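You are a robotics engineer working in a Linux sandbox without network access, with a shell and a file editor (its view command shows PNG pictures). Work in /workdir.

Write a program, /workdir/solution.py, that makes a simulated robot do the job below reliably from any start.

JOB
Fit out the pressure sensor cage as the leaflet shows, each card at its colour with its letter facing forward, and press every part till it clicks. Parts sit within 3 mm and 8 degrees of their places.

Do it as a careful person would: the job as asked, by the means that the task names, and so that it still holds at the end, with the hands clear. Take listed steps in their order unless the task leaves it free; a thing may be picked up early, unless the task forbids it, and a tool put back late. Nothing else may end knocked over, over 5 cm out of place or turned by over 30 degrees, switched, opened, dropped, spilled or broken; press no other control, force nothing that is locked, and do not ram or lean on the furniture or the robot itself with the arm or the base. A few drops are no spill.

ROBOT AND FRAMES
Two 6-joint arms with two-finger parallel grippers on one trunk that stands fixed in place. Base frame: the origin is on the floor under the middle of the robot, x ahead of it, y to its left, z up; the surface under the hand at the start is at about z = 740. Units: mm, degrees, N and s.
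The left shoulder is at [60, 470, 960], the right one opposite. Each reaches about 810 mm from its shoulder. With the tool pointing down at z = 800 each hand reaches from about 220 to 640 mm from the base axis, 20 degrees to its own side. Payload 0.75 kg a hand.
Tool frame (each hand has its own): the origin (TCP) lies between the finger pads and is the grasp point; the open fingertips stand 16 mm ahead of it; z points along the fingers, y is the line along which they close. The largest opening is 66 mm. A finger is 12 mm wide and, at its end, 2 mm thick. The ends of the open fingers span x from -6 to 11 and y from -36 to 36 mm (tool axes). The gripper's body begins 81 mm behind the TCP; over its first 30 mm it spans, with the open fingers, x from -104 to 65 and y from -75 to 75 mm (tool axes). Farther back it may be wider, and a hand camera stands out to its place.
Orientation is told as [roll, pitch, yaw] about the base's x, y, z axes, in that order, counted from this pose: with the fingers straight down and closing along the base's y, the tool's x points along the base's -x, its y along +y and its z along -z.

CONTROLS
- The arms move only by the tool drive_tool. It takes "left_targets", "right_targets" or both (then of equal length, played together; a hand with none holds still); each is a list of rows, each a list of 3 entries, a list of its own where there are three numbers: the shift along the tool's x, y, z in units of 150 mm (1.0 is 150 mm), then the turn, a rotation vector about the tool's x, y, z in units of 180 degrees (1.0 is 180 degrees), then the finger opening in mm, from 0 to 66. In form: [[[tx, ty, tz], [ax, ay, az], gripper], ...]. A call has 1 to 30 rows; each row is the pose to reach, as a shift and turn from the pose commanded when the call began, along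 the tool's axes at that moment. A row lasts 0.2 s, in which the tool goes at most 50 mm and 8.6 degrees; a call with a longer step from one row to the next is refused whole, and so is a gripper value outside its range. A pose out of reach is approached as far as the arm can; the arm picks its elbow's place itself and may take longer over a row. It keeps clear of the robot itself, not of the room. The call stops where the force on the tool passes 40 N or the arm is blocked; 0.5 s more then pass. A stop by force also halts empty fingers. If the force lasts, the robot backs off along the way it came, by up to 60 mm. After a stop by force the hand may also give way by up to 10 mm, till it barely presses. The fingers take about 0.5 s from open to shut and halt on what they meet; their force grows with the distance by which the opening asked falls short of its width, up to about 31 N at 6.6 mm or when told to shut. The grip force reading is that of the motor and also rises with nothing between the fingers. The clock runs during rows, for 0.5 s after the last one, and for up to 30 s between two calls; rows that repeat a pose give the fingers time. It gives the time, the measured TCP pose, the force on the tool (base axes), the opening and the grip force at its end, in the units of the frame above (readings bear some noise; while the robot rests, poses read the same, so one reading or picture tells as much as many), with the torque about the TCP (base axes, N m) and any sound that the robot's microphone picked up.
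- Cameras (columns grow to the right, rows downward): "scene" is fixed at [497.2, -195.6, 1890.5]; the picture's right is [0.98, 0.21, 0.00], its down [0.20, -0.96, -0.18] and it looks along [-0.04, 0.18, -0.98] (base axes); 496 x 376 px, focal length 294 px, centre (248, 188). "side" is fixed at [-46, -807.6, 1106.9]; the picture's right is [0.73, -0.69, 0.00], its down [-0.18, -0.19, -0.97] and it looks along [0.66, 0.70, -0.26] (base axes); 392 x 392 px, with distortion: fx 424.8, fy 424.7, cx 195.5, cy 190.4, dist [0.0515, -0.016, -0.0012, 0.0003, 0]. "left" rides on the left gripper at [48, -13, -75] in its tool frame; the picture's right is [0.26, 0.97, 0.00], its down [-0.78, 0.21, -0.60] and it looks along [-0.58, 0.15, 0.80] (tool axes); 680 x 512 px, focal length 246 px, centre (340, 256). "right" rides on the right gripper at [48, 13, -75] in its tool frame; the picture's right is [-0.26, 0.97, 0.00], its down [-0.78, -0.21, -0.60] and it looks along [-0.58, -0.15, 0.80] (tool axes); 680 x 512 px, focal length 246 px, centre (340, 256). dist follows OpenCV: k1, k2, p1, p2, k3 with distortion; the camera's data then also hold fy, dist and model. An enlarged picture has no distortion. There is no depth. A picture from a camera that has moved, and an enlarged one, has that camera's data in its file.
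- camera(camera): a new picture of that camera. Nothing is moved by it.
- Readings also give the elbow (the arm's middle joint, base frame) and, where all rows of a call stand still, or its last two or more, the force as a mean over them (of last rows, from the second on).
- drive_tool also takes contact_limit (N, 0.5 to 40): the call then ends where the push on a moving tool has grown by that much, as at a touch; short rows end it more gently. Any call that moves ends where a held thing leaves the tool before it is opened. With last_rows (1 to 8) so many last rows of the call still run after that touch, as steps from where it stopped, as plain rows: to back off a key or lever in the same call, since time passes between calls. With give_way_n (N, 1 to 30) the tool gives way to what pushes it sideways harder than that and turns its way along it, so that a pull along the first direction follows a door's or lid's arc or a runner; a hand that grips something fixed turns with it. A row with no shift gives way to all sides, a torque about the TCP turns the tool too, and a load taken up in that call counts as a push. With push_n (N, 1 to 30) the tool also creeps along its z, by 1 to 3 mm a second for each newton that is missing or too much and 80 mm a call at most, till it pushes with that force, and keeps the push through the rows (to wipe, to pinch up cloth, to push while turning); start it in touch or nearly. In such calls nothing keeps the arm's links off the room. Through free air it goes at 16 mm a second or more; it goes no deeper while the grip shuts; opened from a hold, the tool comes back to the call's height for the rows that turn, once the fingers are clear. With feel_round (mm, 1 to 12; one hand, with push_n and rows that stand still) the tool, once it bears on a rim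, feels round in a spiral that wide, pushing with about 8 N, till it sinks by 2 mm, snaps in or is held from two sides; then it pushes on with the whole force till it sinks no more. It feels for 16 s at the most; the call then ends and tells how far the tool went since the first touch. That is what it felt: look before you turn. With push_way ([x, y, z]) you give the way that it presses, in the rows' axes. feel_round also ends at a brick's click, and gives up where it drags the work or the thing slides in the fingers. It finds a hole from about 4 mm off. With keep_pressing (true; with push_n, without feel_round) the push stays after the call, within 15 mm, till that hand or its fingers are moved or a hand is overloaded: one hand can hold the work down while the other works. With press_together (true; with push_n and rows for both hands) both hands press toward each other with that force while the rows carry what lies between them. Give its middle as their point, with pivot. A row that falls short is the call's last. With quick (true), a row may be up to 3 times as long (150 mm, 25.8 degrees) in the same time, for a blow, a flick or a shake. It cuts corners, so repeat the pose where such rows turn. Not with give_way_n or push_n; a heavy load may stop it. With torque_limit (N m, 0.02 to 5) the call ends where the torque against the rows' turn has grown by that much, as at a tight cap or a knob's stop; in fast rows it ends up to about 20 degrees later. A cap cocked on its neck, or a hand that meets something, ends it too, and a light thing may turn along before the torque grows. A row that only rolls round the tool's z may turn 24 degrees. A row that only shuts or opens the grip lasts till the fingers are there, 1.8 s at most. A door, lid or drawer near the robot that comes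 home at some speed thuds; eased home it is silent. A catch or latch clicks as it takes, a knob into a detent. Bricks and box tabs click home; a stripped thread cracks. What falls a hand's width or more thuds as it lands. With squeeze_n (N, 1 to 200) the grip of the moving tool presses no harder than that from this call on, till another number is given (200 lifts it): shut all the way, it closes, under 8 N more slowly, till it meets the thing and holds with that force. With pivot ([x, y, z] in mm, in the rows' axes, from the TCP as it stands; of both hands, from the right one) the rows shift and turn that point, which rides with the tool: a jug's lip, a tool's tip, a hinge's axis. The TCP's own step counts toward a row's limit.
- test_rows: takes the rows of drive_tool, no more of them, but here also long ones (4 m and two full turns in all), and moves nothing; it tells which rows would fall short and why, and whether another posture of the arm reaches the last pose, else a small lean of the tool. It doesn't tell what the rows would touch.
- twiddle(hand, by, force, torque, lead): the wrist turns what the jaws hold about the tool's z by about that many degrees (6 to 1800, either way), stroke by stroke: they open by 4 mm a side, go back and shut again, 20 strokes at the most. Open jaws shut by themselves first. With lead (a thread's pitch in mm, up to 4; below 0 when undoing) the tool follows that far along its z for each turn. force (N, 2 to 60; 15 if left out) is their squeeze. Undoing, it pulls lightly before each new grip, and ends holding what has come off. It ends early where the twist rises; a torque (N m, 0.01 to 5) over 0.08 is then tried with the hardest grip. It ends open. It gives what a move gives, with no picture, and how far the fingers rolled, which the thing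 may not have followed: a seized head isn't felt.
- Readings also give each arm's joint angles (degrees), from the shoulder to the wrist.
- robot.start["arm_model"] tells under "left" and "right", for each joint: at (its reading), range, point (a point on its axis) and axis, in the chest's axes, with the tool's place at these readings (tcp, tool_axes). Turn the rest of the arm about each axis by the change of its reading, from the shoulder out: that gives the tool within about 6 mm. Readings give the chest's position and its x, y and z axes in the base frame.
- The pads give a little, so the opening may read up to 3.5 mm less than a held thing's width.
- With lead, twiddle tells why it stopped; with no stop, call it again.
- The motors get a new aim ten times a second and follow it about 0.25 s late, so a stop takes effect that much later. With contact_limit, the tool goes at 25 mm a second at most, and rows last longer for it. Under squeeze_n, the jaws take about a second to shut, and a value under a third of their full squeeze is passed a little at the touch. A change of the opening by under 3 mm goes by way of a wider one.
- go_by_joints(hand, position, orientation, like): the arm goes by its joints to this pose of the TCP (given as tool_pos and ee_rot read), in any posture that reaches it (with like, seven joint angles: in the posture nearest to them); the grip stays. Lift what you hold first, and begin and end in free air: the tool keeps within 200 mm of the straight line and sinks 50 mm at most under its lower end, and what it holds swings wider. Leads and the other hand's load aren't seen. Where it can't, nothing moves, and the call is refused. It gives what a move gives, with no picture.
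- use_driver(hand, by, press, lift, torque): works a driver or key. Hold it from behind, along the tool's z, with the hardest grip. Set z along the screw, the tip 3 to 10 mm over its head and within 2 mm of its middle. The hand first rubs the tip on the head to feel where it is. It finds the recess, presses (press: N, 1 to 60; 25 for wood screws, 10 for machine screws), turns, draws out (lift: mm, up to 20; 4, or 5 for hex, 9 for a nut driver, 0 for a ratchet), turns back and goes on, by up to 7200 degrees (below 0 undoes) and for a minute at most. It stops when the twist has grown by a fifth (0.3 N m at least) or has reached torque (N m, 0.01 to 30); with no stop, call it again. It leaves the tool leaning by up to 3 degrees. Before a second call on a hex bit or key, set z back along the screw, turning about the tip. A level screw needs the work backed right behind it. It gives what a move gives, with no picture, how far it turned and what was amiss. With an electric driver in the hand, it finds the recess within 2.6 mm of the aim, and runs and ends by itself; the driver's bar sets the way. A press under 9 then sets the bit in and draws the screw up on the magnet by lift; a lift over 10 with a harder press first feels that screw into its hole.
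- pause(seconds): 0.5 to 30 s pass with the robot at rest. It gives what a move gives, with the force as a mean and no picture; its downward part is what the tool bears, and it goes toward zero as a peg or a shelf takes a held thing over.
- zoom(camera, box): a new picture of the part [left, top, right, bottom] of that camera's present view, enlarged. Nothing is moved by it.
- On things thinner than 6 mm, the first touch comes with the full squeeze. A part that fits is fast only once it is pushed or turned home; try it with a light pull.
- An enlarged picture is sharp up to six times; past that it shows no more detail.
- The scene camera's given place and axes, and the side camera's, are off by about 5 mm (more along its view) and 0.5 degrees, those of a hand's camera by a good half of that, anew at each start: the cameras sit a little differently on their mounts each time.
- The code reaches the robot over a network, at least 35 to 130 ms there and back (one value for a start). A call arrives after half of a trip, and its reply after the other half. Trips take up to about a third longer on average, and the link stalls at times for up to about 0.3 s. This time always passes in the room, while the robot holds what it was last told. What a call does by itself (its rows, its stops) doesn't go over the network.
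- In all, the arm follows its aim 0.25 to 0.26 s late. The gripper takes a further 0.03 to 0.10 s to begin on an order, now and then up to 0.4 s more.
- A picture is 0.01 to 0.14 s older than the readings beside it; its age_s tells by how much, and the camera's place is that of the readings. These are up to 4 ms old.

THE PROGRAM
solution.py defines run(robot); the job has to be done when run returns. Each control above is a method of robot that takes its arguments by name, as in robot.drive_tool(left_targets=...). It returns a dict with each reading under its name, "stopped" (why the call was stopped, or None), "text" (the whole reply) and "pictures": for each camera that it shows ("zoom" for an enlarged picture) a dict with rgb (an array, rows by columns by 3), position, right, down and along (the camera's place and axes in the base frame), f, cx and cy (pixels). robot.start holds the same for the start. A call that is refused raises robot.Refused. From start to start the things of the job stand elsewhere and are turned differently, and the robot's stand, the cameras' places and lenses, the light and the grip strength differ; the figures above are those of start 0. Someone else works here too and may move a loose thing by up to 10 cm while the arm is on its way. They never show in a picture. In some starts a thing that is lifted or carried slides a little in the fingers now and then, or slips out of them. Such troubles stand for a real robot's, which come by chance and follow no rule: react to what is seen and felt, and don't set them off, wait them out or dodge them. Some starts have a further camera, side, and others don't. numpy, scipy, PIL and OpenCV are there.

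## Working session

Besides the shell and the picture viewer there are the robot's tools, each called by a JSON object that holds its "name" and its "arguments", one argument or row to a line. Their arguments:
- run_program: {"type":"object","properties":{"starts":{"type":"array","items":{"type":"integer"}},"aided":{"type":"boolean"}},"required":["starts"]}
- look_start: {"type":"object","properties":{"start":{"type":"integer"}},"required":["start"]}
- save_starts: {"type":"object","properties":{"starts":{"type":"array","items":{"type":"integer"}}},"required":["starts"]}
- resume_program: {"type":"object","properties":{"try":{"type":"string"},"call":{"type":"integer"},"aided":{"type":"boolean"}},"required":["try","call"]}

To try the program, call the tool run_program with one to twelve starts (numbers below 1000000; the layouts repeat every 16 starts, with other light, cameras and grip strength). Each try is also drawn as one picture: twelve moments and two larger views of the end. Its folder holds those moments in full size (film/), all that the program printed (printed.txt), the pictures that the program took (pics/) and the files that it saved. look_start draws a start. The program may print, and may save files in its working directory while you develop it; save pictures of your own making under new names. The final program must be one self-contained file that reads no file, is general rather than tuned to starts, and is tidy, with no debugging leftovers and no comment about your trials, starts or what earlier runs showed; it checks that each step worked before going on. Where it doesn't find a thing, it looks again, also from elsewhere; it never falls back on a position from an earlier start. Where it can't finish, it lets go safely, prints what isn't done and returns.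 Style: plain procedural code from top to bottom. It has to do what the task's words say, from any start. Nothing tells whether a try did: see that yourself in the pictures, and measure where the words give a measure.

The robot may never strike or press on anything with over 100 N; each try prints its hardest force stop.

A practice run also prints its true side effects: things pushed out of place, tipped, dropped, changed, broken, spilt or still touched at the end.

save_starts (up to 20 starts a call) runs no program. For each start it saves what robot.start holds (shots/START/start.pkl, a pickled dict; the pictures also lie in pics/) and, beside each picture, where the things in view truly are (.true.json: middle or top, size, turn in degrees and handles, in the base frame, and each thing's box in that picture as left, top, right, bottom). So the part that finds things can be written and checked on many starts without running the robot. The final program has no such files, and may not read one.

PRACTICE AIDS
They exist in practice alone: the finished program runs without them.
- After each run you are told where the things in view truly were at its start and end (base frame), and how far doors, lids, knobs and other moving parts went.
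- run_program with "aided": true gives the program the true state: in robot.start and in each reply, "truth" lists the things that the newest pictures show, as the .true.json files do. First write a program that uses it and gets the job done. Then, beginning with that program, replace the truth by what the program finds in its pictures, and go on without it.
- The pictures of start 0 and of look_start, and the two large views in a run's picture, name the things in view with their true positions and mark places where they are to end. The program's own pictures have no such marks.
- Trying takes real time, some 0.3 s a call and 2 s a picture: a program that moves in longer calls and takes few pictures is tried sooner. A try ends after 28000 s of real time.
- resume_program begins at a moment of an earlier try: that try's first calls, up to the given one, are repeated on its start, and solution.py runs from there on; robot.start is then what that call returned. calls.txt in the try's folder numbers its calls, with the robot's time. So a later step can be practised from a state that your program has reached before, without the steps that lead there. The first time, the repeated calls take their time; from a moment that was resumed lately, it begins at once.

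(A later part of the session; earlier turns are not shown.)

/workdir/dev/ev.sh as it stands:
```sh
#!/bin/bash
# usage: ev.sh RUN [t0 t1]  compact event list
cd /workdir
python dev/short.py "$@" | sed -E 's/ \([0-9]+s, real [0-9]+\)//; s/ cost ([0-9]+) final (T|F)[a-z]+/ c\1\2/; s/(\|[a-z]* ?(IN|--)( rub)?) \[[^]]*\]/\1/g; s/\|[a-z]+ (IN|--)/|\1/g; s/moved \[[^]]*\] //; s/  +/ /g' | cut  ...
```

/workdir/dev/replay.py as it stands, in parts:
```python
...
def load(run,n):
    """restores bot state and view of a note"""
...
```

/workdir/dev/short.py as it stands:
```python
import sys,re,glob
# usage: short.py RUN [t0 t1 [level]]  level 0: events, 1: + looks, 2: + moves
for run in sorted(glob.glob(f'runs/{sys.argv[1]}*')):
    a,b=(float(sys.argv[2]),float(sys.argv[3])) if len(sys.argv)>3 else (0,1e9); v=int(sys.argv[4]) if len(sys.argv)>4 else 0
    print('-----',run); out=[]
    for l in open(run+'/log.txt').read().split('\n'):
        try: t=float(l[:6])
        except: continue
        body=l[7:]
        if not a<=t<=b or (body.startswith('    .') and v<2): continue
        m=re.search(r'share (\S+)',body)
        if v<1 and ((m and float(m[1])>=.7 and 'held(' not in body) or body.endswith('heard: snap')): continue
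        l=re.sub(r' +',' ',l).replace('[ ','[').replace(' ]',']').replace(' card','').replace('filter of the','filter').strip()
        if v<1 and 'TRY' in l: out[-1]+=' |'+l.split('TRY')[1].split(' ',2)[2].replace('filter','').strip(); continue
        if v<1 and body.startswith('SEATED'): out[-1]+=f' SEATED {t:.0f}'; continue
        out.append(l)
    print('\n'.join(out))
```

{"name": "run_program", "arguments": {
  "starts": [48,50,51,54]
}}

```text
start 48: the program ran to its end; ended at 844 s after 660 calls; force stops 2, the hardest at 40 N; side effects: none; picture: runs/026_start48/film.png
truly, at the start (base frame, mm): sensor cage middle [584.0, 54.0, 766.0], turned -94.0 degrees; red sensor card middle [590.0, 413.0, 785.0], turned -90.0 degrees; yellow sensor card middle [590.0, 313.0, 785.0], turned -90.0 degrees; green sensor card middle [589.0, 463.0, 785.0], turned -90.0 degrees; blue sensor card middle [590.0, 363.0, 785.0], turned -90.0 degrees; black controller card middle [590.0, 261.0, 781.0], turned -90.0 degrees; lock bar middle [570.0, -440.0, 757.0], turned -12.0 degrees; line filter middle [401.0, -106.0, 757.0], turned 124.0 degrees; line filter middle [637.0, -343.0, 765.0], turned 154.0 degrees; line filter middle [475.0, -286.0, 765.0], turned -78.0 degrees; line filter middle [486.0, -244.0, 765.0], turned -40.0 degrees; terminal block middle [396.0, -316.0, 758.0], turned -170.0 degrees; fuse carrier middle [414.0, -57.0, 757.0], turned -111.0 degrees
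truly, at the end (base frame, mm): sensor cage middle [593.0, 35.0, 766.0], turned -86.0 degrees; red sensor card middle [593.0, 104.0, 791.0], turned -85.0 degrees; yellow sensor card middle [595.0, 72.0, 791.0], turned -85.0 degrees; green sensor card middle [598.0, 39.0, 791.0], turned -85.0 degrees; blue sensor card middle [600.0, 6.0, 791.0], turned -85.0 degrees; black controller card middle [603.0, -31.0, 787.0], turned -86.0 degrees; lock bar middle [574.0, 33.0, 798.0], turned 94.0 degrees; line filter middle [612.0, 7.0, 837.0], turned 178.0 degrees; line filter middle [607.0, 72.0, 837.0], turned -157.0 degrees; line filter middle [610.0, 40.0, 837.0], turned -46.0 degrees; line filter middle [604.0, 105.0, 837.0], turned -15.0 degrees; terminal block middle [589.0, 155.0, 772.0], turned 95.0 degrees; fuse carrier middle [607.0, -85.0, 773.0], turned -51.0 degrees
All parts are fitted and have clicked.

start 50: the program ran to its end; ended at 825 s after 549 calls; force stops 0; side effects: none; picture: runs/026_start50/film.png
truly, at the start (base frame, mm): sensor cage middle [583.0, -40.0, 766.0], turned -91.0 degrees; red sensor card middle [587.0, 314.0, 785.0], turned -87.0 degrees; yellow sensor card middle [592.0, 214.0, 785.0], turned -87.0 degrees; green sensor card middle [585.0, 364.0, 785.0], turned -87.0 degrees; blue sensor card middle [589.0, 264.0, 785.0], turned -87.0 degrees; black controller card middle [685.0, 164.0, 781.0], turned 11.0 degrees; lock bar middle [747.0, -362.0, 762.0], turned -52.0 degrees; line filter middle [400.0, -75.0, 757.0], turned -91.0 degrees; line filter middle [468.0, -326.0, 765.0], turned -89.0 degrees; line filter middle [354.0, -246.0, 757.0], turned 1.0 degrees; line filter middle [669.0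, -519.0, 750.0], turned 1.0 degrees; terminal block middle [396.0, -1.0, 758.0], turned -77.0 degrees; fuse carrier middle [390.0, -248.0, 749.0], turned -91.0 degrees; parts board middle [578.0, -350.0, 753.0], turned -90.0 degrees
truly, at the end (base frame, mm): sensor cage middle [580.0, -36.0, 766.0], turned -91.0 degrees; red sensor card middle [587.0, 33.0, 791.0], turned -91.0 degrees; yellow sensor card middle [586.0, 1.0, 791.0], turned -91.0 degrees; green sensor card middle [586.0, -32.0, 791.0], turned -91.0 degrees; blue sensor card middle [585.0, -66.0, 791.0], turned -91.0 degrees; black controller card middle [584.0, -102.0, 787.0], turned -91.0 degrees; lock bar middle [562.0, -36.0, 798.0], turned -91.0 degrees; line filter middle [598.0, 1.0, 837.0], turned -69.0 degrees; line filter middle [597.0, -66.0, 837.0], turned -46.0 degrees; line filter middle [599.0, 32.0, 837.0], turned 41.0 degrees; line filter middle [598.0, -32.0, 837.0], turned 128.0 degrees; terminal block middle [588.0, 84.0, 772.0], turned -91.0 degrees; fuse carrier middle [583.0, -156.0, 773.0], turned -6.0 degrees
All parts are fitted and have clicked.

start 51: the program ran to its end; ended at 702 s after 454 calls; force stops 0; side effects: none; picture: runs/026_start51/film.png
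truly, at the start (base frame, mm): sensor cage middle [580.0, 55.0, 766.0], turned -86.0 degrees; red sensor card middle [579.0, 427.0, 785.0], turned -88.0 degrees; yellow sensor card middle [584.0, 327.0, 785.0], turned -88.0 degrees; green sensor card middle [577.0, 477.0, 785.0], turned -88.0 degrees; blue sensor card middle [581.0, 377.0, 785.0], turned -88.0 degrees; black controller card middle [586.0, 275.0, 781.0], turned -88.0 degrees; lock bar middle [548.0, -246.0, 765.0], turned -92.0 degrees; line filter middle [462.0, -194.0, 765.0], turned -9.0 degrees; line filter middle [480.0, -245.0, 765.0], turned -76.0 degrees; line filter middle [518.0, -412.0, 750.0], turned -169.0 degrees; line filter middle [733.0, -199.0, 757.0], turned 143.0 degrees; terminal block middle [469.0, -366.0, 766.0], turned 103.0 degrees; fuse carrier middle [696.0, -352.0, 765.0], turned 31.0 degrees; parts board middle [578.0, -250.0, 753.0], turned -90.0 degrees
truly, at the end (base frame, mm): sensor cage middle [582.0, 52.0, 766.0], turned -88.0 degrees; red sensor card middle [585.0, 122.0, 791.0], turned -88.0 degrees; yellow sensor card middle [586.0, 90.0, 791.0], turned -88.0 degrees; green sensor card middle [588.0, 56.0, 791.0], turned -88.0 degrees; blue sensor card middle [589.0, 23.0, 791.0], turned -88.0 degrees; black controller card middle [590.0, -14.0, 787.0], turned -88.0 degrees; lock bar middle [564.0, 51.0, 798.0], turned 92.0 degrees; line filter middle [597.0, 122.0, 837.0], turned 31.0 degrees; line filter middle [480.0, -245.0, 765.0], turned -76.0 degrees; line filter middle [518.0, -412.0, 750.0], turned -169.0 degrees; line filter middle [733.0, -199.0, 757.0], turned 143.0 degrees; terminal block middle [469.0, -366.0, 766.0], turned 103.0 degrees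; fuse carrier middle [696.0, -352.0, 765.0], turned 31.0 degrees
Trouble: the filter of the red card is not where it was.
Trouble: the fingers did not get round the filter of the yellow card.
Trouble: the fingers did not get round the filter of the yellow card.
Trouble: the fingers did not get round the filter of the yellow card.
Trouble: the fingers did not get round the filter of the yellow card.
Trouble: the fingers did not get round the filter of the yellow card.
Trouble: the fingers did not get round the filter of the yellow card.
Trouble: the fingers did not get round the filter of the yellow card.
Trouble: the fingers did not get round the filter of the yellow card.
Trouble: the fingers did not get round the filter of the yellow card.
Trouble: the fingers did not get round the filter of the yellow card.
Trouble: the fingers did not get round the filter of the yellow card.
Trouble: the fingers did not get round the filter of the yellow card.
Not done: the filter of the yellow card is not fitted; the filter of the green card is not fitted; the filter of the blue card is not fitted; the terminal block is not fitted; the fuse carrier is not fitted.

start 54: the program ran to its end; ended at 1045 s after 742 calls; force stops 0; side effects: none; picture: runs/026_start54/film.png
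truly, at the start (base frame, mm): sensor cage middle [580.0, -49.0, 766.0], turned -92.0 degrees; red sensor card middle [588.0, 320.0, 785.0], turned -90.0 degrees; yellow sensor card middle [588.0, 220.0, 785.0], turned -90.0 degrees; green sensor card middle [588.0, 370.0, 785.0], turned -90.0 degrees; blue sensor card middle [588.0, 270.0, 785.0], turned -90.0 degrees; black controller card middle [576.0, 168.0, 781.0], turned -90.0 degrees; lock bar middle [565.0, -351.0, 765.0], turned 173.0 degrees; line filter middle [520.0, -241.0, 765.0], turned 35.0 degrees; line filter middle [514.0, -547.0, 757.0], turned -45.0 degrees; line filter middle [743.0, -331.0, 757.0], turned 141.0 degrees; line filter middle [346.0, -281.0, 757.0], turned 177.0 degrees; terminal block middle [466.0, -194.0, 748.0], turned 139.0 degrees; fuse carrier middle [385.0, -289.0, 749.0], turned -87.0 degrees; parts board middle [578.0, -350.0, 753.0], turned -90.0 degrees
truly, at the end (base frame, mm): sensor cage middle [577.0, -50.0, 766.0], turned -92.0 degrees; red sensor card middle [585.0, 19.0, 791.0], turned -92.0 degrees; yellow sensor card middle [584.0, -13.0, 791.0], turned -92.0 degrees; green sensor card middle [582.0, -46.0, 791.0], turned -92.0 degrees; blue sensor card middle [581.0, -80.0, 791.0], turned -92.0 degrees; black controller card middle [580.0, -116.0, 787.0], turned -92.0 degrees; lock bar middle [558.0, -49.0, 798.0], turned -92.0 degrees; line filter middle [597.0, 18.0, 837.0], turned 71.0 degrees; line filter middle [593.0, -80.0, 837.0], turned 11.0 degrees; line filter middle [594.0, -47.0, 837.0], turned -107.0 degrees; line filter middle [596.0, -14.0, 837.0], turned -142.0 degrees; terminal block middle [587.0, 70.0, 772.0], turned -92.0 degrees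; fuse carrier middle [385.0, -289.0, 749.0], turned -87.0 degrees
Trouble: there is no way to take the terminal block.
Trouble: there is no way to take the terminal block.
Trouble: there is no way to take the terminal block.
Trouble: there is no way to take the terminal block.
Trouble: there is no way to take the terminal block.
Trouble: there is no way to take the terminal block.
Trouble: there is no way to take the terminal block.
Trouble: there is no way to take the terminal block.
Trouble: there is no way to take the terminal block.
Trouble: there is no way to take the terminal block.
Trouble: there is no way to take the terminal block.
Not done: the terminal block is not fitted; the fuse carrier is not fitted.
```

```bash
cd /workdir; dev/ev.sh 026_start51 380 520 | head -50; echo; dev/ev.sh 026_start54 700 900 | head -30
```

```text
----- runs/026_start51
385.2 INSPECTED filter yellow (array([737., -210., 756.]), array([0., -0., 1.]))
385.2 == filter yellow right c30T w 21 tilts 40 40 to [357. 65.]
394.2 ! drive_tool right hand out of reach, approached as far as the arm can: row 1 (row 1: joint 2 at its end (1 is at the shoul
395.1 ! drive_tool right hand out of reach, approached as far as the arm can: row 1 (row 1: joint 2 at its end (1 is at the shoul
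397.4 TROUBLE the fingers did not get round the filter yellow
409.7 INSPECTED filter yellow (array([737., -210., 756.]), array([-0., -0., 1.]))
409.7 == filter yellow right c30T w 21 tilts 40 40 to [357. 65.]
419.0 ! drive_tool right hand out of reach, approached as far as the arm can: row 1 (row 1: joint 2 at its end (1 is at the shoul
419.8 ! drive_tool right hand out of reach, approached as far as the arm can: row 1 (row 1: joint 2 at its end (1 is at the shoul
422.5 TROUBLE the fingers did not get round the filter yellow
434.3 INSPECTED filter yellow (array([737., -209., 756.]), array([-0., -0., 1.]))
434.3 == filter yellow right c28T w 21 tilts 40 40 to [356. 67.]
442.6 ! drive_tool right hand out of reach, approached as far as the arm can: row 1 (row 1: joint 2 at its end (1 is at the shoul
443.4 ! drive_tool right hand out of reach, approached as far as the arm can: row 1 (row 1: joint 2 at its end (1 is at the shoul
445.8 TROUBLE the fingers did not get round the filter yellow
457.4 INSPECTED filter yellow (array([737., -210., 756.]), array([0., -0., 1.]))
457.4 == filter yellow right c28T w 21 tilts 40 40 to [356. 67.]
466.3 ! drive_tool right hand out of reach, approached as far as the arm can: row 1 (row 1: joint 2 at its end (1 is at the shoul
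467.1 ! drive_tool right hand out of reach, approached as far as the arm can: row 1 (row 1: joint 2 at its end (1 is at the shoul
469.6 TROUBLE the fingers did not get round the filter yellow
481.2 INSPECTED filter yellow (array([737., -210., 756.]), array([0. , -0.01, 1.]))
481.2 == filter yellow right c28T w 21 tilts 40 40 to [356. 67.]
491.9 ! drive_tool right hand out of reach, approached as far as the arm can: row 1 (row 1: joint 2 at its end (1 is at the shoul
492.7 ! drive_tool right hand out of reach, approached as far as the arm can: row 1 (row 1: joint 2 at its end (1 is at the shoul
495.1 TROUBLE the fingers did not get round the filter yellow
506.7 INSPECTED filter yellow (array([737., -210., 756.]), array([-0., -0., 1.]))
506.7 == filter yellow right c28T w 21 tilts 40 40 to [356. 67.]
515.9 ! drive_tool right hand out of reach, approached as far as the arm can: row 1 (row 1: joint 2 at its end (1 is at the shoul
516.8 ! drive_tool right hand out of reach, approached as far as the arm can: row 1 (row 1: joint 2 at its end (1 is at the shoul
519.0 TROUBLE the fingers did not get round the filter yellow

----- runs/026_start54
719.6 #99 FIND scene termin:None
724.9 #100 FIND hand termin:None
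731.8 INSPECTED terminal block (array([364., 75., 757.]), array([-1., 0., -0.]))
731.8 == terminal block None
731.8 TROUBLE there is no way to take the terminal block
751.9 #103 FIND scene termin:None
756.7 #104 FIND hand termin:None
758.3 #105 inspect terminal block share 0.64 at [363.8 68.4 744.2] up 1.0
763.7 INSPECTED terminal block (array([364., 75., 757.]), array([-1., 0., -0.]))
763.7 == terminal block None
763.7 TROUBLE there is no way to take the terminal block
784.5 #107 FIND scene termin:None
789.4 #108 FIND hand termin:None
791.0 #109 inspect terminal block share 0.65 at [363.8 68.5 744.6] up 1.0
796.4 INSPECTED terminal block (array([364., 76., 756.]), array([-1., 0., -0.]))
796.4 == terminal block None
796.4 TROUBLE there is no way to take the terminal block
817.9 #111 FIND scene termin:None
823.0 #112 FIND hand termin:None
824.5 #113 inspect terminal block share 0.64 at [364.3 68.1 743.7] up 1.0
830.0 INSPECTED terminal block (array([365., 76., 756.]), array([-1., 0., 0.]))
830.0 == terminal block None
830.0 TROUBLE there is no way to take the terminal block
851.9 #115 FIND scene termin:None
857.0 #116 FIND hand termin:None
858.5 #117 inspect terminal block share 0.63 at [364. 68.3 744.3] up 1.0
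864.0 INSPECTED terminal block (array([364., 74., 758.]), array([0. , 0.01, -1.]))
864.0 == terminal block None
864.0 TROUBLE there is no way to take the terminal block
```

```bash
cd /workdir && grep -n "stopped\|out of reach" runs/026_start48/log.txt | head; grep -h calib runs/026*/log.txt; dev/ev.sh 026_start48 | head -70
```

```text
731: 799.5   ! drive_tool heard: pop stopped in row 3 (left hand): the force on the tool passed its limit at 40 N (the readings are from after the 
766: 836.6   ! drive_tool heard: snap stopped in row 3 (left hand): the force on the tool passed its limit at 40 N (the readings are from after the 
  40.5 calib left True 6 1.5 [-0.28  0.59  0.02  0.5  -1.29  2.4 ]
  65.9 calib right True 6 0.8 [ 1.24  0.75 -0.11 -4.97 -1.58  0.31]
  39.3 calib left True 6 1.1 [ 0.03  0.56 -0.23  0.88 -2.23 -0.63]
  65.5 calib right True 6 0.6 [ 0.25  0.85 -0.41 -1.43  2.12  1.34]
  37.9 calib left True 6 1.4 [-0.57  0.47 -0.25  1.59 -0.51  0.34]
  63.6 calib right True 6 0.8 [-0.07  0.47  0.05 -0.87 -2.59 -0.29]
  42.1 calib left False 5 13.5 [ 0.95  1.17 -1.08 -0.56 -0.45  1.82]
  70.2 calib left True 6 1.4 [ 0.27 -0.15 -0.01 -0.57  0.48  1.05]
  95.5 calib right True 6 0.9 [-1.68  0.42 -0.4   3.92  2.03 -4.15]
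----- runs/026_start48
5.2 #0 FIND scene cage:[585 47 766] parts :[582 357 750] parts :[578 -257 753] red ca:[593 407 785] yellow:[593 307 786] green :[593 457 785] blue c:[593 357 785] black :[593 255 782] lock b:[571 -450
40.5 calib left True 6 1.5 [-0.28 0.59 0.02 0.5 -1.29 2.4]
65.9 calib right True 6 0.8 [1.24 0.75 -0.11 -4.97 -1.58 0.31]
69.8 #13 FIND scene
75.3 INSPECTED filter blue (array([404., -112., 757.]), array([0.01, 0.01, 1.]))
75.3 == filter blue right c30F w 21 tilts 0 0 to [323. -298.]
104.0 INSPECTED fuse carrier (array([418., -62., 753.]), array([-0. , 0.02, 1.]))
104.0 == fuse carrier right c30F w 19 tilts 1 0 to [347. -248.]
164.9 INSPECTED red (array([593., 408., 785.]), array([0., -0., 1.]))
164.9 == red left c1T w 18 tilts 0 0 to [346. 102.] |IN SEATED 194
196.5 INSPECTED yellow (array([593., 307., 785.]), array([0.01, -0. , 1.]))
196.5 == yellow left c8T w 18 tilts 0 0 to [347. 70.] |IN SEATED 225
227.9 INSPECTED green (array([593., 458., 785.]), array([0., -0., 1.]))
227.9 == green left c8T w 18 tilts 0 0 to [346. 37.] |IN rub SEATED 262
265.0 INSPECTED blue (array([593., 358., 785.]), array([0.01, -0. , 1.]))
265.0 == blue left c8T w 18 tilts 0 0 to [346. 4.] |IN rub SEATED 300
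302.8 INSPECTED black (array([593., 256., 782.]), array([0. , 0.02, 1.]))
302.8 == black left c12T w 26 tilts 5 5 to [345. -33.]
319.2 #55 held(0.79) black share 0.80 at [338.4 -29.9 783.2] up 1.0 |IN rub
333.9 #57 held(0.42) black share 0.86 at [329.1 -32.2 765.5] up 0.94
333.9 LIFT OUT |--
352.4 LIFT OUT |IN SEATED 368
374.5 INSPECTED lock bar (array([570., -447., 756.]), array([0., -0., 1.]))
374.5 == lock bar right c6T w 25.4 tilts 10 10 to [306. 33.] |-- rub |-- rub |-- rub |-- rub |-- rub |-- rub |--
464.9 LIFT OUT |-- rub |-- rub |-- rub |-- rub |IN SEATED 522
530.6 INSPECTED filter red (array([487., -251., 766.]), array([0.01, 0.01, 1.]))
530.6 == filter red right c9T w 21 tilts 21 20 to [350. 104.] |IN rub SEATED 561
564.8 INSPECTED filter yellow (array([637., -350., 766.]), array([0.02, 0.01, 1.]))
564.8 == filter yellow right c4T w 21 tilts 16 15 to [351. 71.] |IN SEATED 596
599.4 INSPECTED filter green (array([476., -293., 766.]), array([0.02, 0.01, 1.]))
599.4 == filter green right c2T w 21 tilts 6 5 to [350. 39.] |IN rub SEATED 633
636.9 INSPECTED filter blue (array([317., -300., 757.]), array([0.01, 0. , 1.]))
636.9 == filter blue right c0T w 21 tilts 0 0 to [350. 7.] |IN rub SEATED 669
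672.4 INSPECTED terminal block (array([396., -322., 758.]), array([0., -0., 1.]))
672.4 == terminal block right c48F w 16 tilts 10 10 to [446. 1.]
700.8 INSPECTED terminal block (array([448., 0., 758.]), array([-0., -0., 1.]))
700.8 == terminal block left c13T w 32 tilts 10 10 to [337. 152.] |IN SEATED 733
745.3 INSPECTED fuse carrier (array([340., -253., 752.]), array([0.01, 0.01, 1.]))
745.3 == fuse carrier right c5T w 19 tilts 1 1 to [334. -84.]
769.8 #122 held(0.77) fuse carrier share 0.77 at [334.3 -91.1 871.7] up 1.0 |IN SEATED 784
799.5 ! drive_tool heard: pop stopped in row 3 (left hand): the force on the tool passed its limit at 40 N (the readings are from after the
827.7 #129 look(0.58) cage share 0.58 at [588.5 59.6 740.9] up 1.0
836.6 ! drive_tool heard: snap stopped in row 3 (left hand): the force on the tool passed its limit at 40 N (the readings are from after the
840.7 THUMB lock bar 22 1
```

```bash
cd /workdir && python - <<'E'
import pickle
st=pickle.load(open('shots/3/start.pkl','rb'))
m=st['arm_model']['right']
for k in m: print(k,m[k])
E
grep -n "out of reach" runs/026_start51/log.txt | head -2 | cut -c1-250; python dev/short.py 026_start51 385 398 2 | cut -c1-200; python dev/short.py 026_start54 590 720 1 | cut -c1-220
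```

```text
at [51.06, 12.2, 0.0, 75.27, 0.07, 93.85, 50.72]
range [[-175.0, 175.0], [-104.0, 70.0], [0.0, 0.0], [2.0, 178.0], [-175.0, 175.0], [-105.0, 126.0], [-175.0, 175.0]]
point [[60.0, -470.0, -48.1], [60.0, -470.0, 0.0], [60.0, -470.0, 0.0], [136.4, -375.4, 280.6], [262.0, -220.0, 289.5], [324.8, -142.3, 293.9], [323.2, -144.1, 189.2]]
axis [[0.0, 0.0, 1.0], [-0.7778, 0.6285, 0.0], [0.0, 0.0, 0.0], [-0.7778, 0.6285, 0.0], [0.6279, 0.7771, 0.0442], [-0.7779, 0.6284, 0.0012], [-0.0154, -0.0172, -0.9997]]
slides [False, False, False, False, False, False, False]
tcp [321.8, -145.7, 94.2]
tool_axes [[-0.9999, -0.0051, 0.0147], [-0.0054, 0.9998, -0.0171], [-0.0147, -0.0172, -0.9997]]
341: 394.2   ! drive_tool right hand out of reach, approached as far as the arm can: row 1 (row 1: joint 2 at its end (1 is at the shoul
343: 395.1   ! drive_tool right hand out of reach, approached as far as the arm can: row 1 (row 1: joint 2 at its end (1 is at the shoul
----- runs/026_start51
385.2 . r move/travel 21 [666.1 -214. 881.1] F [-5.9 -2.8 0.1] w 65.6
385.2 #62 inspect filter yellow share 0.89 moved [0.3 0.2 -0.1 0.1 -0. -16.5] at [736.8 -209.7 739.7] up 1.0
385.2 INSPECTED filter yellow (array([737., -210., 756.]), array([0., -0., 1.]))
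385.2 == filter yellow right cost 30 final True w 21 tilts 40 40 to [357. 65.] (4s, real 470)
392.0 . r move/travel 6 [705.7 -228.4 801.2] F [1.1 0.3 0.8] w 32.9
392.0 #63 look filter yellow share 0.94 moved [-0.7 0.6 -0. 0.1 -0.1 0.5] at [736.1 -209. 739.7] up 1.0
393.4 . r move/approach 3 [719.1 -221.4 770.7] F [-6.4 -2. 1.6] w 32.9
394.2 . r nudge/settle 1 [720.2 -221.4 774.3] F [-1.2 -0.6 -0.6] w 32.9
394.2 ! drive_tool right hand out of reach, approached as far as the arm can: row 1 (row 1: joint 2 at its end (1 is at the shoul
395.1 . r move/approach 3 [723.5 -220.4 777.1] F [-4.8 -1.4 0.1] w 32.9
395.1 ! drive_tool right hand out of reach, approached as far as the arm can: row 1 (row 1: joint 2 at its end (1 is at the shoul
395.9 . r nudge/settle 1 [725.4 -217. 773.6] F [1.3 0.2 0.7] w 32.9
397.4 . r move/back_off 4 [694.9 -231.2 792.9] F [5.3 2.3 -3.] w 32.9
397.4 TROUBLE the fingers did not get round the filter yellow
----- runs/026_start54
591.3 TRY filter IN [0. 0.5 -5.]
591.3 ! drive_tool heard: snap
595.8 SEATED filter blue
598.6 #85 inspect terminal block share 0.96 moved [0.3 -1.5 1.7 -0.3 0.6 -179.8] at [315.8 -330.6 741.] up 1.0
598.6 INSPECTED terminal block (array([316., -331., 759.]), array([-0., -0., 1.]))
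598.6 == terminal block right cost 24 final True w 32 tilts 10 11 to [363. 70.] (2s, real 709)
602.7 #86 look terminal block share 0.99 moved [-0. 0.9 -0.6 0.2 -0.2 0.] at [315.7 -329.7 740.4] up 1.0
617.7 #87 held terminal block share 0.87 moved [-0. 0. -0.6 0.5 0.1 0.4] at [362.6 66.2 863.1] up 1.0
617.7 #88 look cage share 0.93 moved [0.6 -1.5 0.2 -0.6 -0.2 0.2] at [352.7 -45.4 740.3] up 1.0
619.6 #89 held terminal block share 0.92 moved [-0.1 -0.1 -0. -0.3 0. -0.1] at [364.9 76.2 782.5] up 1.0
619.6 #90 look cage share 0.85 moved [-0.4 0. 0.2 -0.1 0. -0.] at [352.2 -45.4 740.5] up 1.0
623.6 TRY termin IN [-0.9 0.2 -3.9]
623.6 ! drive_tool heard: snap
626.7 ! drive_tool heard: pop
638.1 #91 look terminal block share 0.84 moved [-1.6 -5.1 -1.2 -2.7 -0.3 0.3] at [362.2 69.3 753.3] up 1.0
647.2 THUMB terminal block 17 0
648.3 #92 look terminal block share 0.88 moved [0. -0. -0.5 0.1 -0.2 0.3] at [362.3 69.3 752.8] up 1.0
655.7 THUMB terminal block 21 0
656.8 #93 look terminal block share 0.87 moved [0.4 -0.1 0.1 0. -0.2 0.] at [362.6 69.2 752.9] up 1.0
667.1 THUMB terminal block 25 0
667.1 NOT SEATED terminal block
668.3 #94 inspect terminal block share 0.84 moved [21.7 -6.2 -0.3 -127.8 6.2 123.2] at [384.3 63. 752.6] up -0.01
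668.3 INSPECTED terminal block (array([366., 64., 752.]), array([-1. , -0.01, -0.01]))
668.3 == terminal block None (16s, real 794)
668.3 TROUBLE there is no way to take the terminal block
687.9 #95 FIND scene termin:None
692.9 #96 FIND hand termin:None
694.3 #97 inspect terminal block share 0.81 moved [0. 0. 0. -0. 0. -0.] at [373.3 85.3 756.] up 0.0
699.7 #98 inspect terminal block share 0.91 moved [0. 0. 0. -0. 0. 0.] at [346.5 75.5 756.7] up 0.01
699.7 INSPECTED terminal block (array([364., 75., 757.]), array([-1. , -0. , 0.01]))
699.7 == terminal block None (14s, real 838)
699.7 TROUBLE there is no way to take the terminal block
719.6 #99 FIND scene termin:None
```

```bash
cd /workdir && python dev/short.py 026_start48 784 845 2 | cut -c1-200
```

```text
----- runs/026_start48
786.9 . r move/travel 12 [219.4 -514.5 978.8] F [0.5 -0.1 -1.] w 26.1
791.2 . l move/travel 18 [270.8 42.8 809.9] F [-1.2 3.3 0.1] w 59.9
791.2 #126 look cage share 0.86 moved [-2.3 -1.1 -0.4 -0.2 1.6 -0.3] at [327. 32.4 740.2] up 1.0
792.9 . l move/approach 3 [280.2 35.9 794.5] F [-0.7 3.2 0.2] w 59.9
793.7 . l nudge/settle 1 [277.2 31.1 796.1] F [-0.7 1.3 -1.2] w 59.9
794.5 . l nudge/settle 1 [278.2 32. 796.1] F [0.4 -3.5 -1.9] w 59.9
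795.7 . l move/approach 3 [282.1 34.5 780.4] F [-1.8 2.7 0.4] w 59.9
796.5 . l nudge/settle 1 [282.3 33.9 780.6] F [-0.6 1.3 -0.5] w 59.9
797.3 . l nudge/settle 1 [282.6 31.7 781.4] F [-0.1 0.6 -0.3] w 59.9
798.3 . l push/haul 2 [286.4 32.5 782.4] F [-9.4 2. -1.4] w 59.9
799.5 . l haul/push_cage_back 3 [300. 23.5 789.6] F [-13.9 4.7 1.] w 59.9
799.5 ! drive_tool heard: pop stopped in row 3 (left hand): the force on the tool passed its limit at 40 N (the readings are from after the
800.9 . l haul/push_cage_back 3 [335.8 25.8 792.7] F [0.9 -1. 3.2] w 59.9
801.9 . l push/haul 2 [334.6 24.9 792.8] F [0.2 -1.6 -0.8] w 60.0
802.9 . l move/push_cage_back 2 [316.9 23.1 789.1] F [1.7 -3.4 -1.7] w 60.0
804.4 . l move/back_off 4 [300. 23.7 830.1] F [1.8 -2.8 -2.1] w 60.0
804.4 #127 look cage share 0.85 moved [-0.7 9.9 0. -0.1 1.4 -4.9] at [370.9 32.6 740.] up 1.0
806.0 . l move/travel 3 [315.3 40.5 825.2] F [0.5 -3.1 -1.] w 60.0
806.0 #128 look cage share 0.88 moved [0.6 0.1 0.2 0.1 -0.6 0.] at [371.5 32.7 740.2] up 1.0
807.7 . l move/approach 3 [321.1 40.2 797.1] F [-0.9 2.6 1.] w 60.0
808.8 . l nudge/settle 1 [323.1 38.8 795.4] F [-1. 1.3 1.2] w 60.0
810.0 . l move/approach 3 [327.2 37.3 780.6] F [-1.7 3.5 0.9] w 60.0
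811.0 . l push/haul 2 [330.8 38.4 781.2] F [-7.6 1.4 -1.4] w 60.0
812.2 . l haul/push_cage_back 3 [346.2 28.5 788.4] F [-14. 4.7 2.2] w 60.0
813.4 . l haul/push_cage_back 3 [377.3 29.8 787.6] F [-19.3 3.8 3.1] w 60.0
814.6 . l haul/push_cage_back 3 [419.4 37.4 786.2] F [-15.1 4. 0.2] w 60.0
815.8 . l haul/push_cage_back 3 [441.9 32.1 780.9] F [-16.5 4.2 0.7] w 60.0
817.0 . l haul/push_cage_back 3 [480.8 37.3 781.1] F [-14.9 2.2 0.8] w 59.7
818.3 . l haul/push_cage_back 3 [513.8 41.9 779.3] F [-16.9 3.6 1.9] w 59.8
819.5 . l haul/push_cage_back 3 [545.2 50.3 778.4] F [-16.4 3.6 1.5] w 59.8
820.7 . l haul/push_cage_back 3 [545.5 50.6 777.5] F [-16. 4. 0.3] w 59.8
821.9 . l haul/push_cage_back 3 [545.5 50.2 777.4] F [-11.7 2.5 1.1] w 59.8
823.1 . l haul/push_cage_back 3 [545.5 48.5 776.4] F [-3.8 -3.5 -0.5] w 59.8
824.3 . l haul/push_cage_back 3 [545.3 50.9 775.4] F [-1.4 -1. -0.8] w 59.8
825.3 . l push/haul 2 [544.2 52.2 772.3] F [2.8 -4.2 -0.5] w 59.8
826.3 . l move/push_cage_back 2 [534.7 54.4 772.6] F [3.3 -4. -0.3] w 59.8
827.7 . l move/back_off 4 [505.7 50.7 807.3] F [3.2 -3.4 -1.6] w 59.8
827.7 #129 look(0.58) cage share 0.58 moved [-0. 3.8 0.9 -0.5 0.1 -0.7] at [588.5 59.6 740.9] up 1.0
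831.0 . l move/travel 10 [547.8 70.7 874.] F [4.3 -3.7 -2.3] w 2.5
831.0 #130 look(0.70) lock bar share 0.72 moved [0.3 -9.4 2.1 -2.3 -0.3 -1.5] at [572. 49.5 782.8] up 1.0
832.3 . l move/travel 2 [547.2 66. 873.6] F [4.2 -3.4 -0.6] w 2.5
832.3 #131 look(0.70) lock bar share 0.72 moved [0.7 -0.8 -0.5 -1.1 -0.7 -0.8] at [572.7 48.7 782.3] up 1.0
833.8 . l move/approach 3 [559.4 62. 849.2] F [-5.2 3.1 0.8] w 2.5
834.6 . l nudge/settle 1 [560. 59.5 848.5] F [-2.8 1.4 1.1] w 2.5
835.8 . l move/approach 3 [565.9 55.7 832.9] F [-3.7 3.3 0.4] w 2.5
836.6 . l nudge/settle 1 [567.4 54.6 834.2] F [-3.8 3.1 1.7] w 2.5
836.6 ! drive_tool heard: snap stopped in row 3 (left hand): the force on the tool passed its limit at 40 N (the readings are from after the
837.9 . l push/thumb 2 [549.9 66.8 791.2] F [-1.1 1.3 0.2] w 2.8
838.9 . l push/thumb 2 [549.8 67.1 791.2] F [-1.5 0.5 -0.7] w 2.6
840.7 . l move/back_off 6 [547.8 67.1 870.1] F [4.4 -3.3 -0.8] w 2.6
840.7 THUMB lock bar 22 1
844.4 . l move/travel 15 [222.6 513.6 996.] F [0. -0.4 -0.3] w 2.6
```

```bash
cd /workdir && python dev/short.py 026_start54 619 628 2 | cut -c1-200; python dev/short.py 026_start48 374 523 1 | cut -c1-160
```

```text
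----- runs/026_start54
619.6 . r move/travel 4 [364.1 71.5 819.4] F [0.8 0.6 1.7] w 31.0
619.6 #89 held terminal block share 0.92 moved [-0.1 -0.1 -0. -0.3 0. -0.1] at [364.9 76.2 782.5] up 1.0
619.6 #90 look cage share 0.85 moved [-0.4 0. 0.2 -0.1 0. -0.] at [352.2 -45.4 740.5] up 1.0
621.1 . r move/enter 2 [362.5 70.5 805.9] F [-1.2 -0.6 0.5] w 31.0 miss [-0.05 0.8 2.79 -0.36]
621.9 . r nudge/enter 1 [363.9 70.9 805.6] F [1. -0.1 -0.1] w 31.0 miss [1.25 -0.43 2.51 -0.26]
622.7 . r dip/enter 1 [362.6 69.8 801.6] F [-2. -4.7 0.4] w 31.0 miss [-0.74 0.07 -1.51 -0.]
623.6 . r dip/enter 1 [362.6 69.9 799.3] F [-1.3 -2.8 1.4] w 31.0 miss [-0.86 0.16 -3.9 0.15]
623.6 TRY termin IN [-0.9 0.2 -3.9]
623.6 ! drive_tool heard: snap
624.5 . r push/press_home 2 [362.6 69.3 791.9] F [6. 10.7 12.8] w 31.0 miss [-1.64 -0.18 -11.3 0.14]
625.5 . r push/leave_in_seat 2 [363.1 69.6 791.5] F [1.4 4.8 6.9] w 31.0
626.7 . r set_opening/let_go 2 [362. 68.1 788.9] F [1.4 0.9 0.7] w 38.9
626.7 ! drive_tool heard: pop
----- runs/026_start48
374.5 #67 inspect lock bar share 0.95 moved [-1.3 2.9 -1. 0.2 0.5 0.1] at [570. -446.6 739.5] up 1.0
374.5 INSPECTED lock bar (array([570., -447., 756.]), array([0., -0., 1.]))
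374.5 == lock bar right cost 6 final True w 25.4 tilts 10 10 to [306. 33.] (3s, real 470)
380.9 #68 look lock bar share 0.98 moved [0.1 0.2 0.7 -0.3 0.3 0.] at [570.1 -446.5 740.2] up 1.0
392.7 #69 held lock bar share 0.94 moved [0.2 -0.4 -0.9 0.4 0.3 -0.] at [317.2 30.4 848.8] up 1.0
392.7 #70 look cage share 0.83 moved [2.7 0.5 0.1 -0.2 -0.3 0.5] at [330.1 33.6 740.5] up 1.0
394.8 #71 held lock bar share 0.88 moved [0. -0.1 0. 0. -0. -0.] at [318.7 34.5 811.9] up 1.0
394.8 #72 look cage share 0.79 moved [-0.3 -1.5 -0.2 1. -0.2 0.1] at [329.8 32. 740.3] up 1.0
406.6 TRY lock b -- rub [-2.9 -0.3 0.7]
416.9 TRY lock b -- rub [0.3 -0.9 0.]
427.6 TRY lock b -- rub [-1.2 0.4 0.1]
437.2 TRY lock b -- rub [-0.3 -0.7 -0.3]
439.0 #73 held lock bar share 0.93 moved [-0.3 -0.1 1.1 -0.2 0.1 -0.3] at [311.6 30.9 847.9] up 1.0
439.0 #74 look cage share 0.80 moved [0.1 1.7 0.3 -0.7 0.4 -0.2] at [330. 33.7 740.5] up 1.0
441.1 #75 held lock bar share 0.91 moved [0. -0. 0. 0. -0. -0.] at [313.4 32.9 805.5] up 1.0
441.1 #76 look cage share 0.81 moved [-0.2 0.2 0.1 -0.3 0.4 -0.1] at [329.7 33.9 740.7] up 1.0
449.6 TRY lock b -- rub [3.1 0.4 -0.1]
459.0 TRY lock b -- rub [0.7 -0.3 -0.]
464.9 TRY lock b -- [1. -0.1 2.7]
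464.9 LIFT OUT
468.5 #77 held lock bar share 0.94 moved [-0.1 0.3 0.4 0.7 0. 0.] at [314.3 32.8 845.6] up 1.0
468.5 #78 look cage share 0.87 moved [0.1 -0.3 -0.2 -0. -0.2 0.1] at [329.9 33.6 740.4] up 1.0
470.6 #79 held lock bar share 0.90 moved [-0. -0. 0. -0. -0. -0.] at [316.2 35.1 811.4] up 1.0
470.6 #80 look cage share 0.88 moved [0. -0.1 0. 0.1 -0.4 0.1] at [329.9 33.4 740.4] up 1.0
481.0 TRY lock b -- rub [2.5 0.3 0.5]
491.4 TRY lock b -- rub [-0.3 -0.4 -0.4]
500.0 TRY lock b -- rub [2.2 -0.6 -0.6]
507.9 TRY lock b -- rub [2.7 1.4 -0.2]
509.7 #81 held lock bar share 0.91 moved [-0.3 0.1 1. 0.2 0.2 0.3] at [311.1 36.9 844.] up 1.0
509.7 #82 look cage share 0.82 moved [-0. 0.1 0.2 0.1 0.3 -0.] at [329.9 33.6 740.6] up 1.0
511.8 #83 held lock bar share 0.95 moved [0. -0.1 -0. 0. -0.1 -0.] at [311.6 34.3 810.1] up 1.0
511.8 #84 look cage share 0.85 moved [0.1 0. -0.2 -0.1 0.3 -0.1] at [330. 33.6 740.5] up 1.0
517.5 TRY lock b IN [0.3 0.4 -3.9]
517.5 ! drive_tool heard: snap
522.4 SEATED lock bar
```

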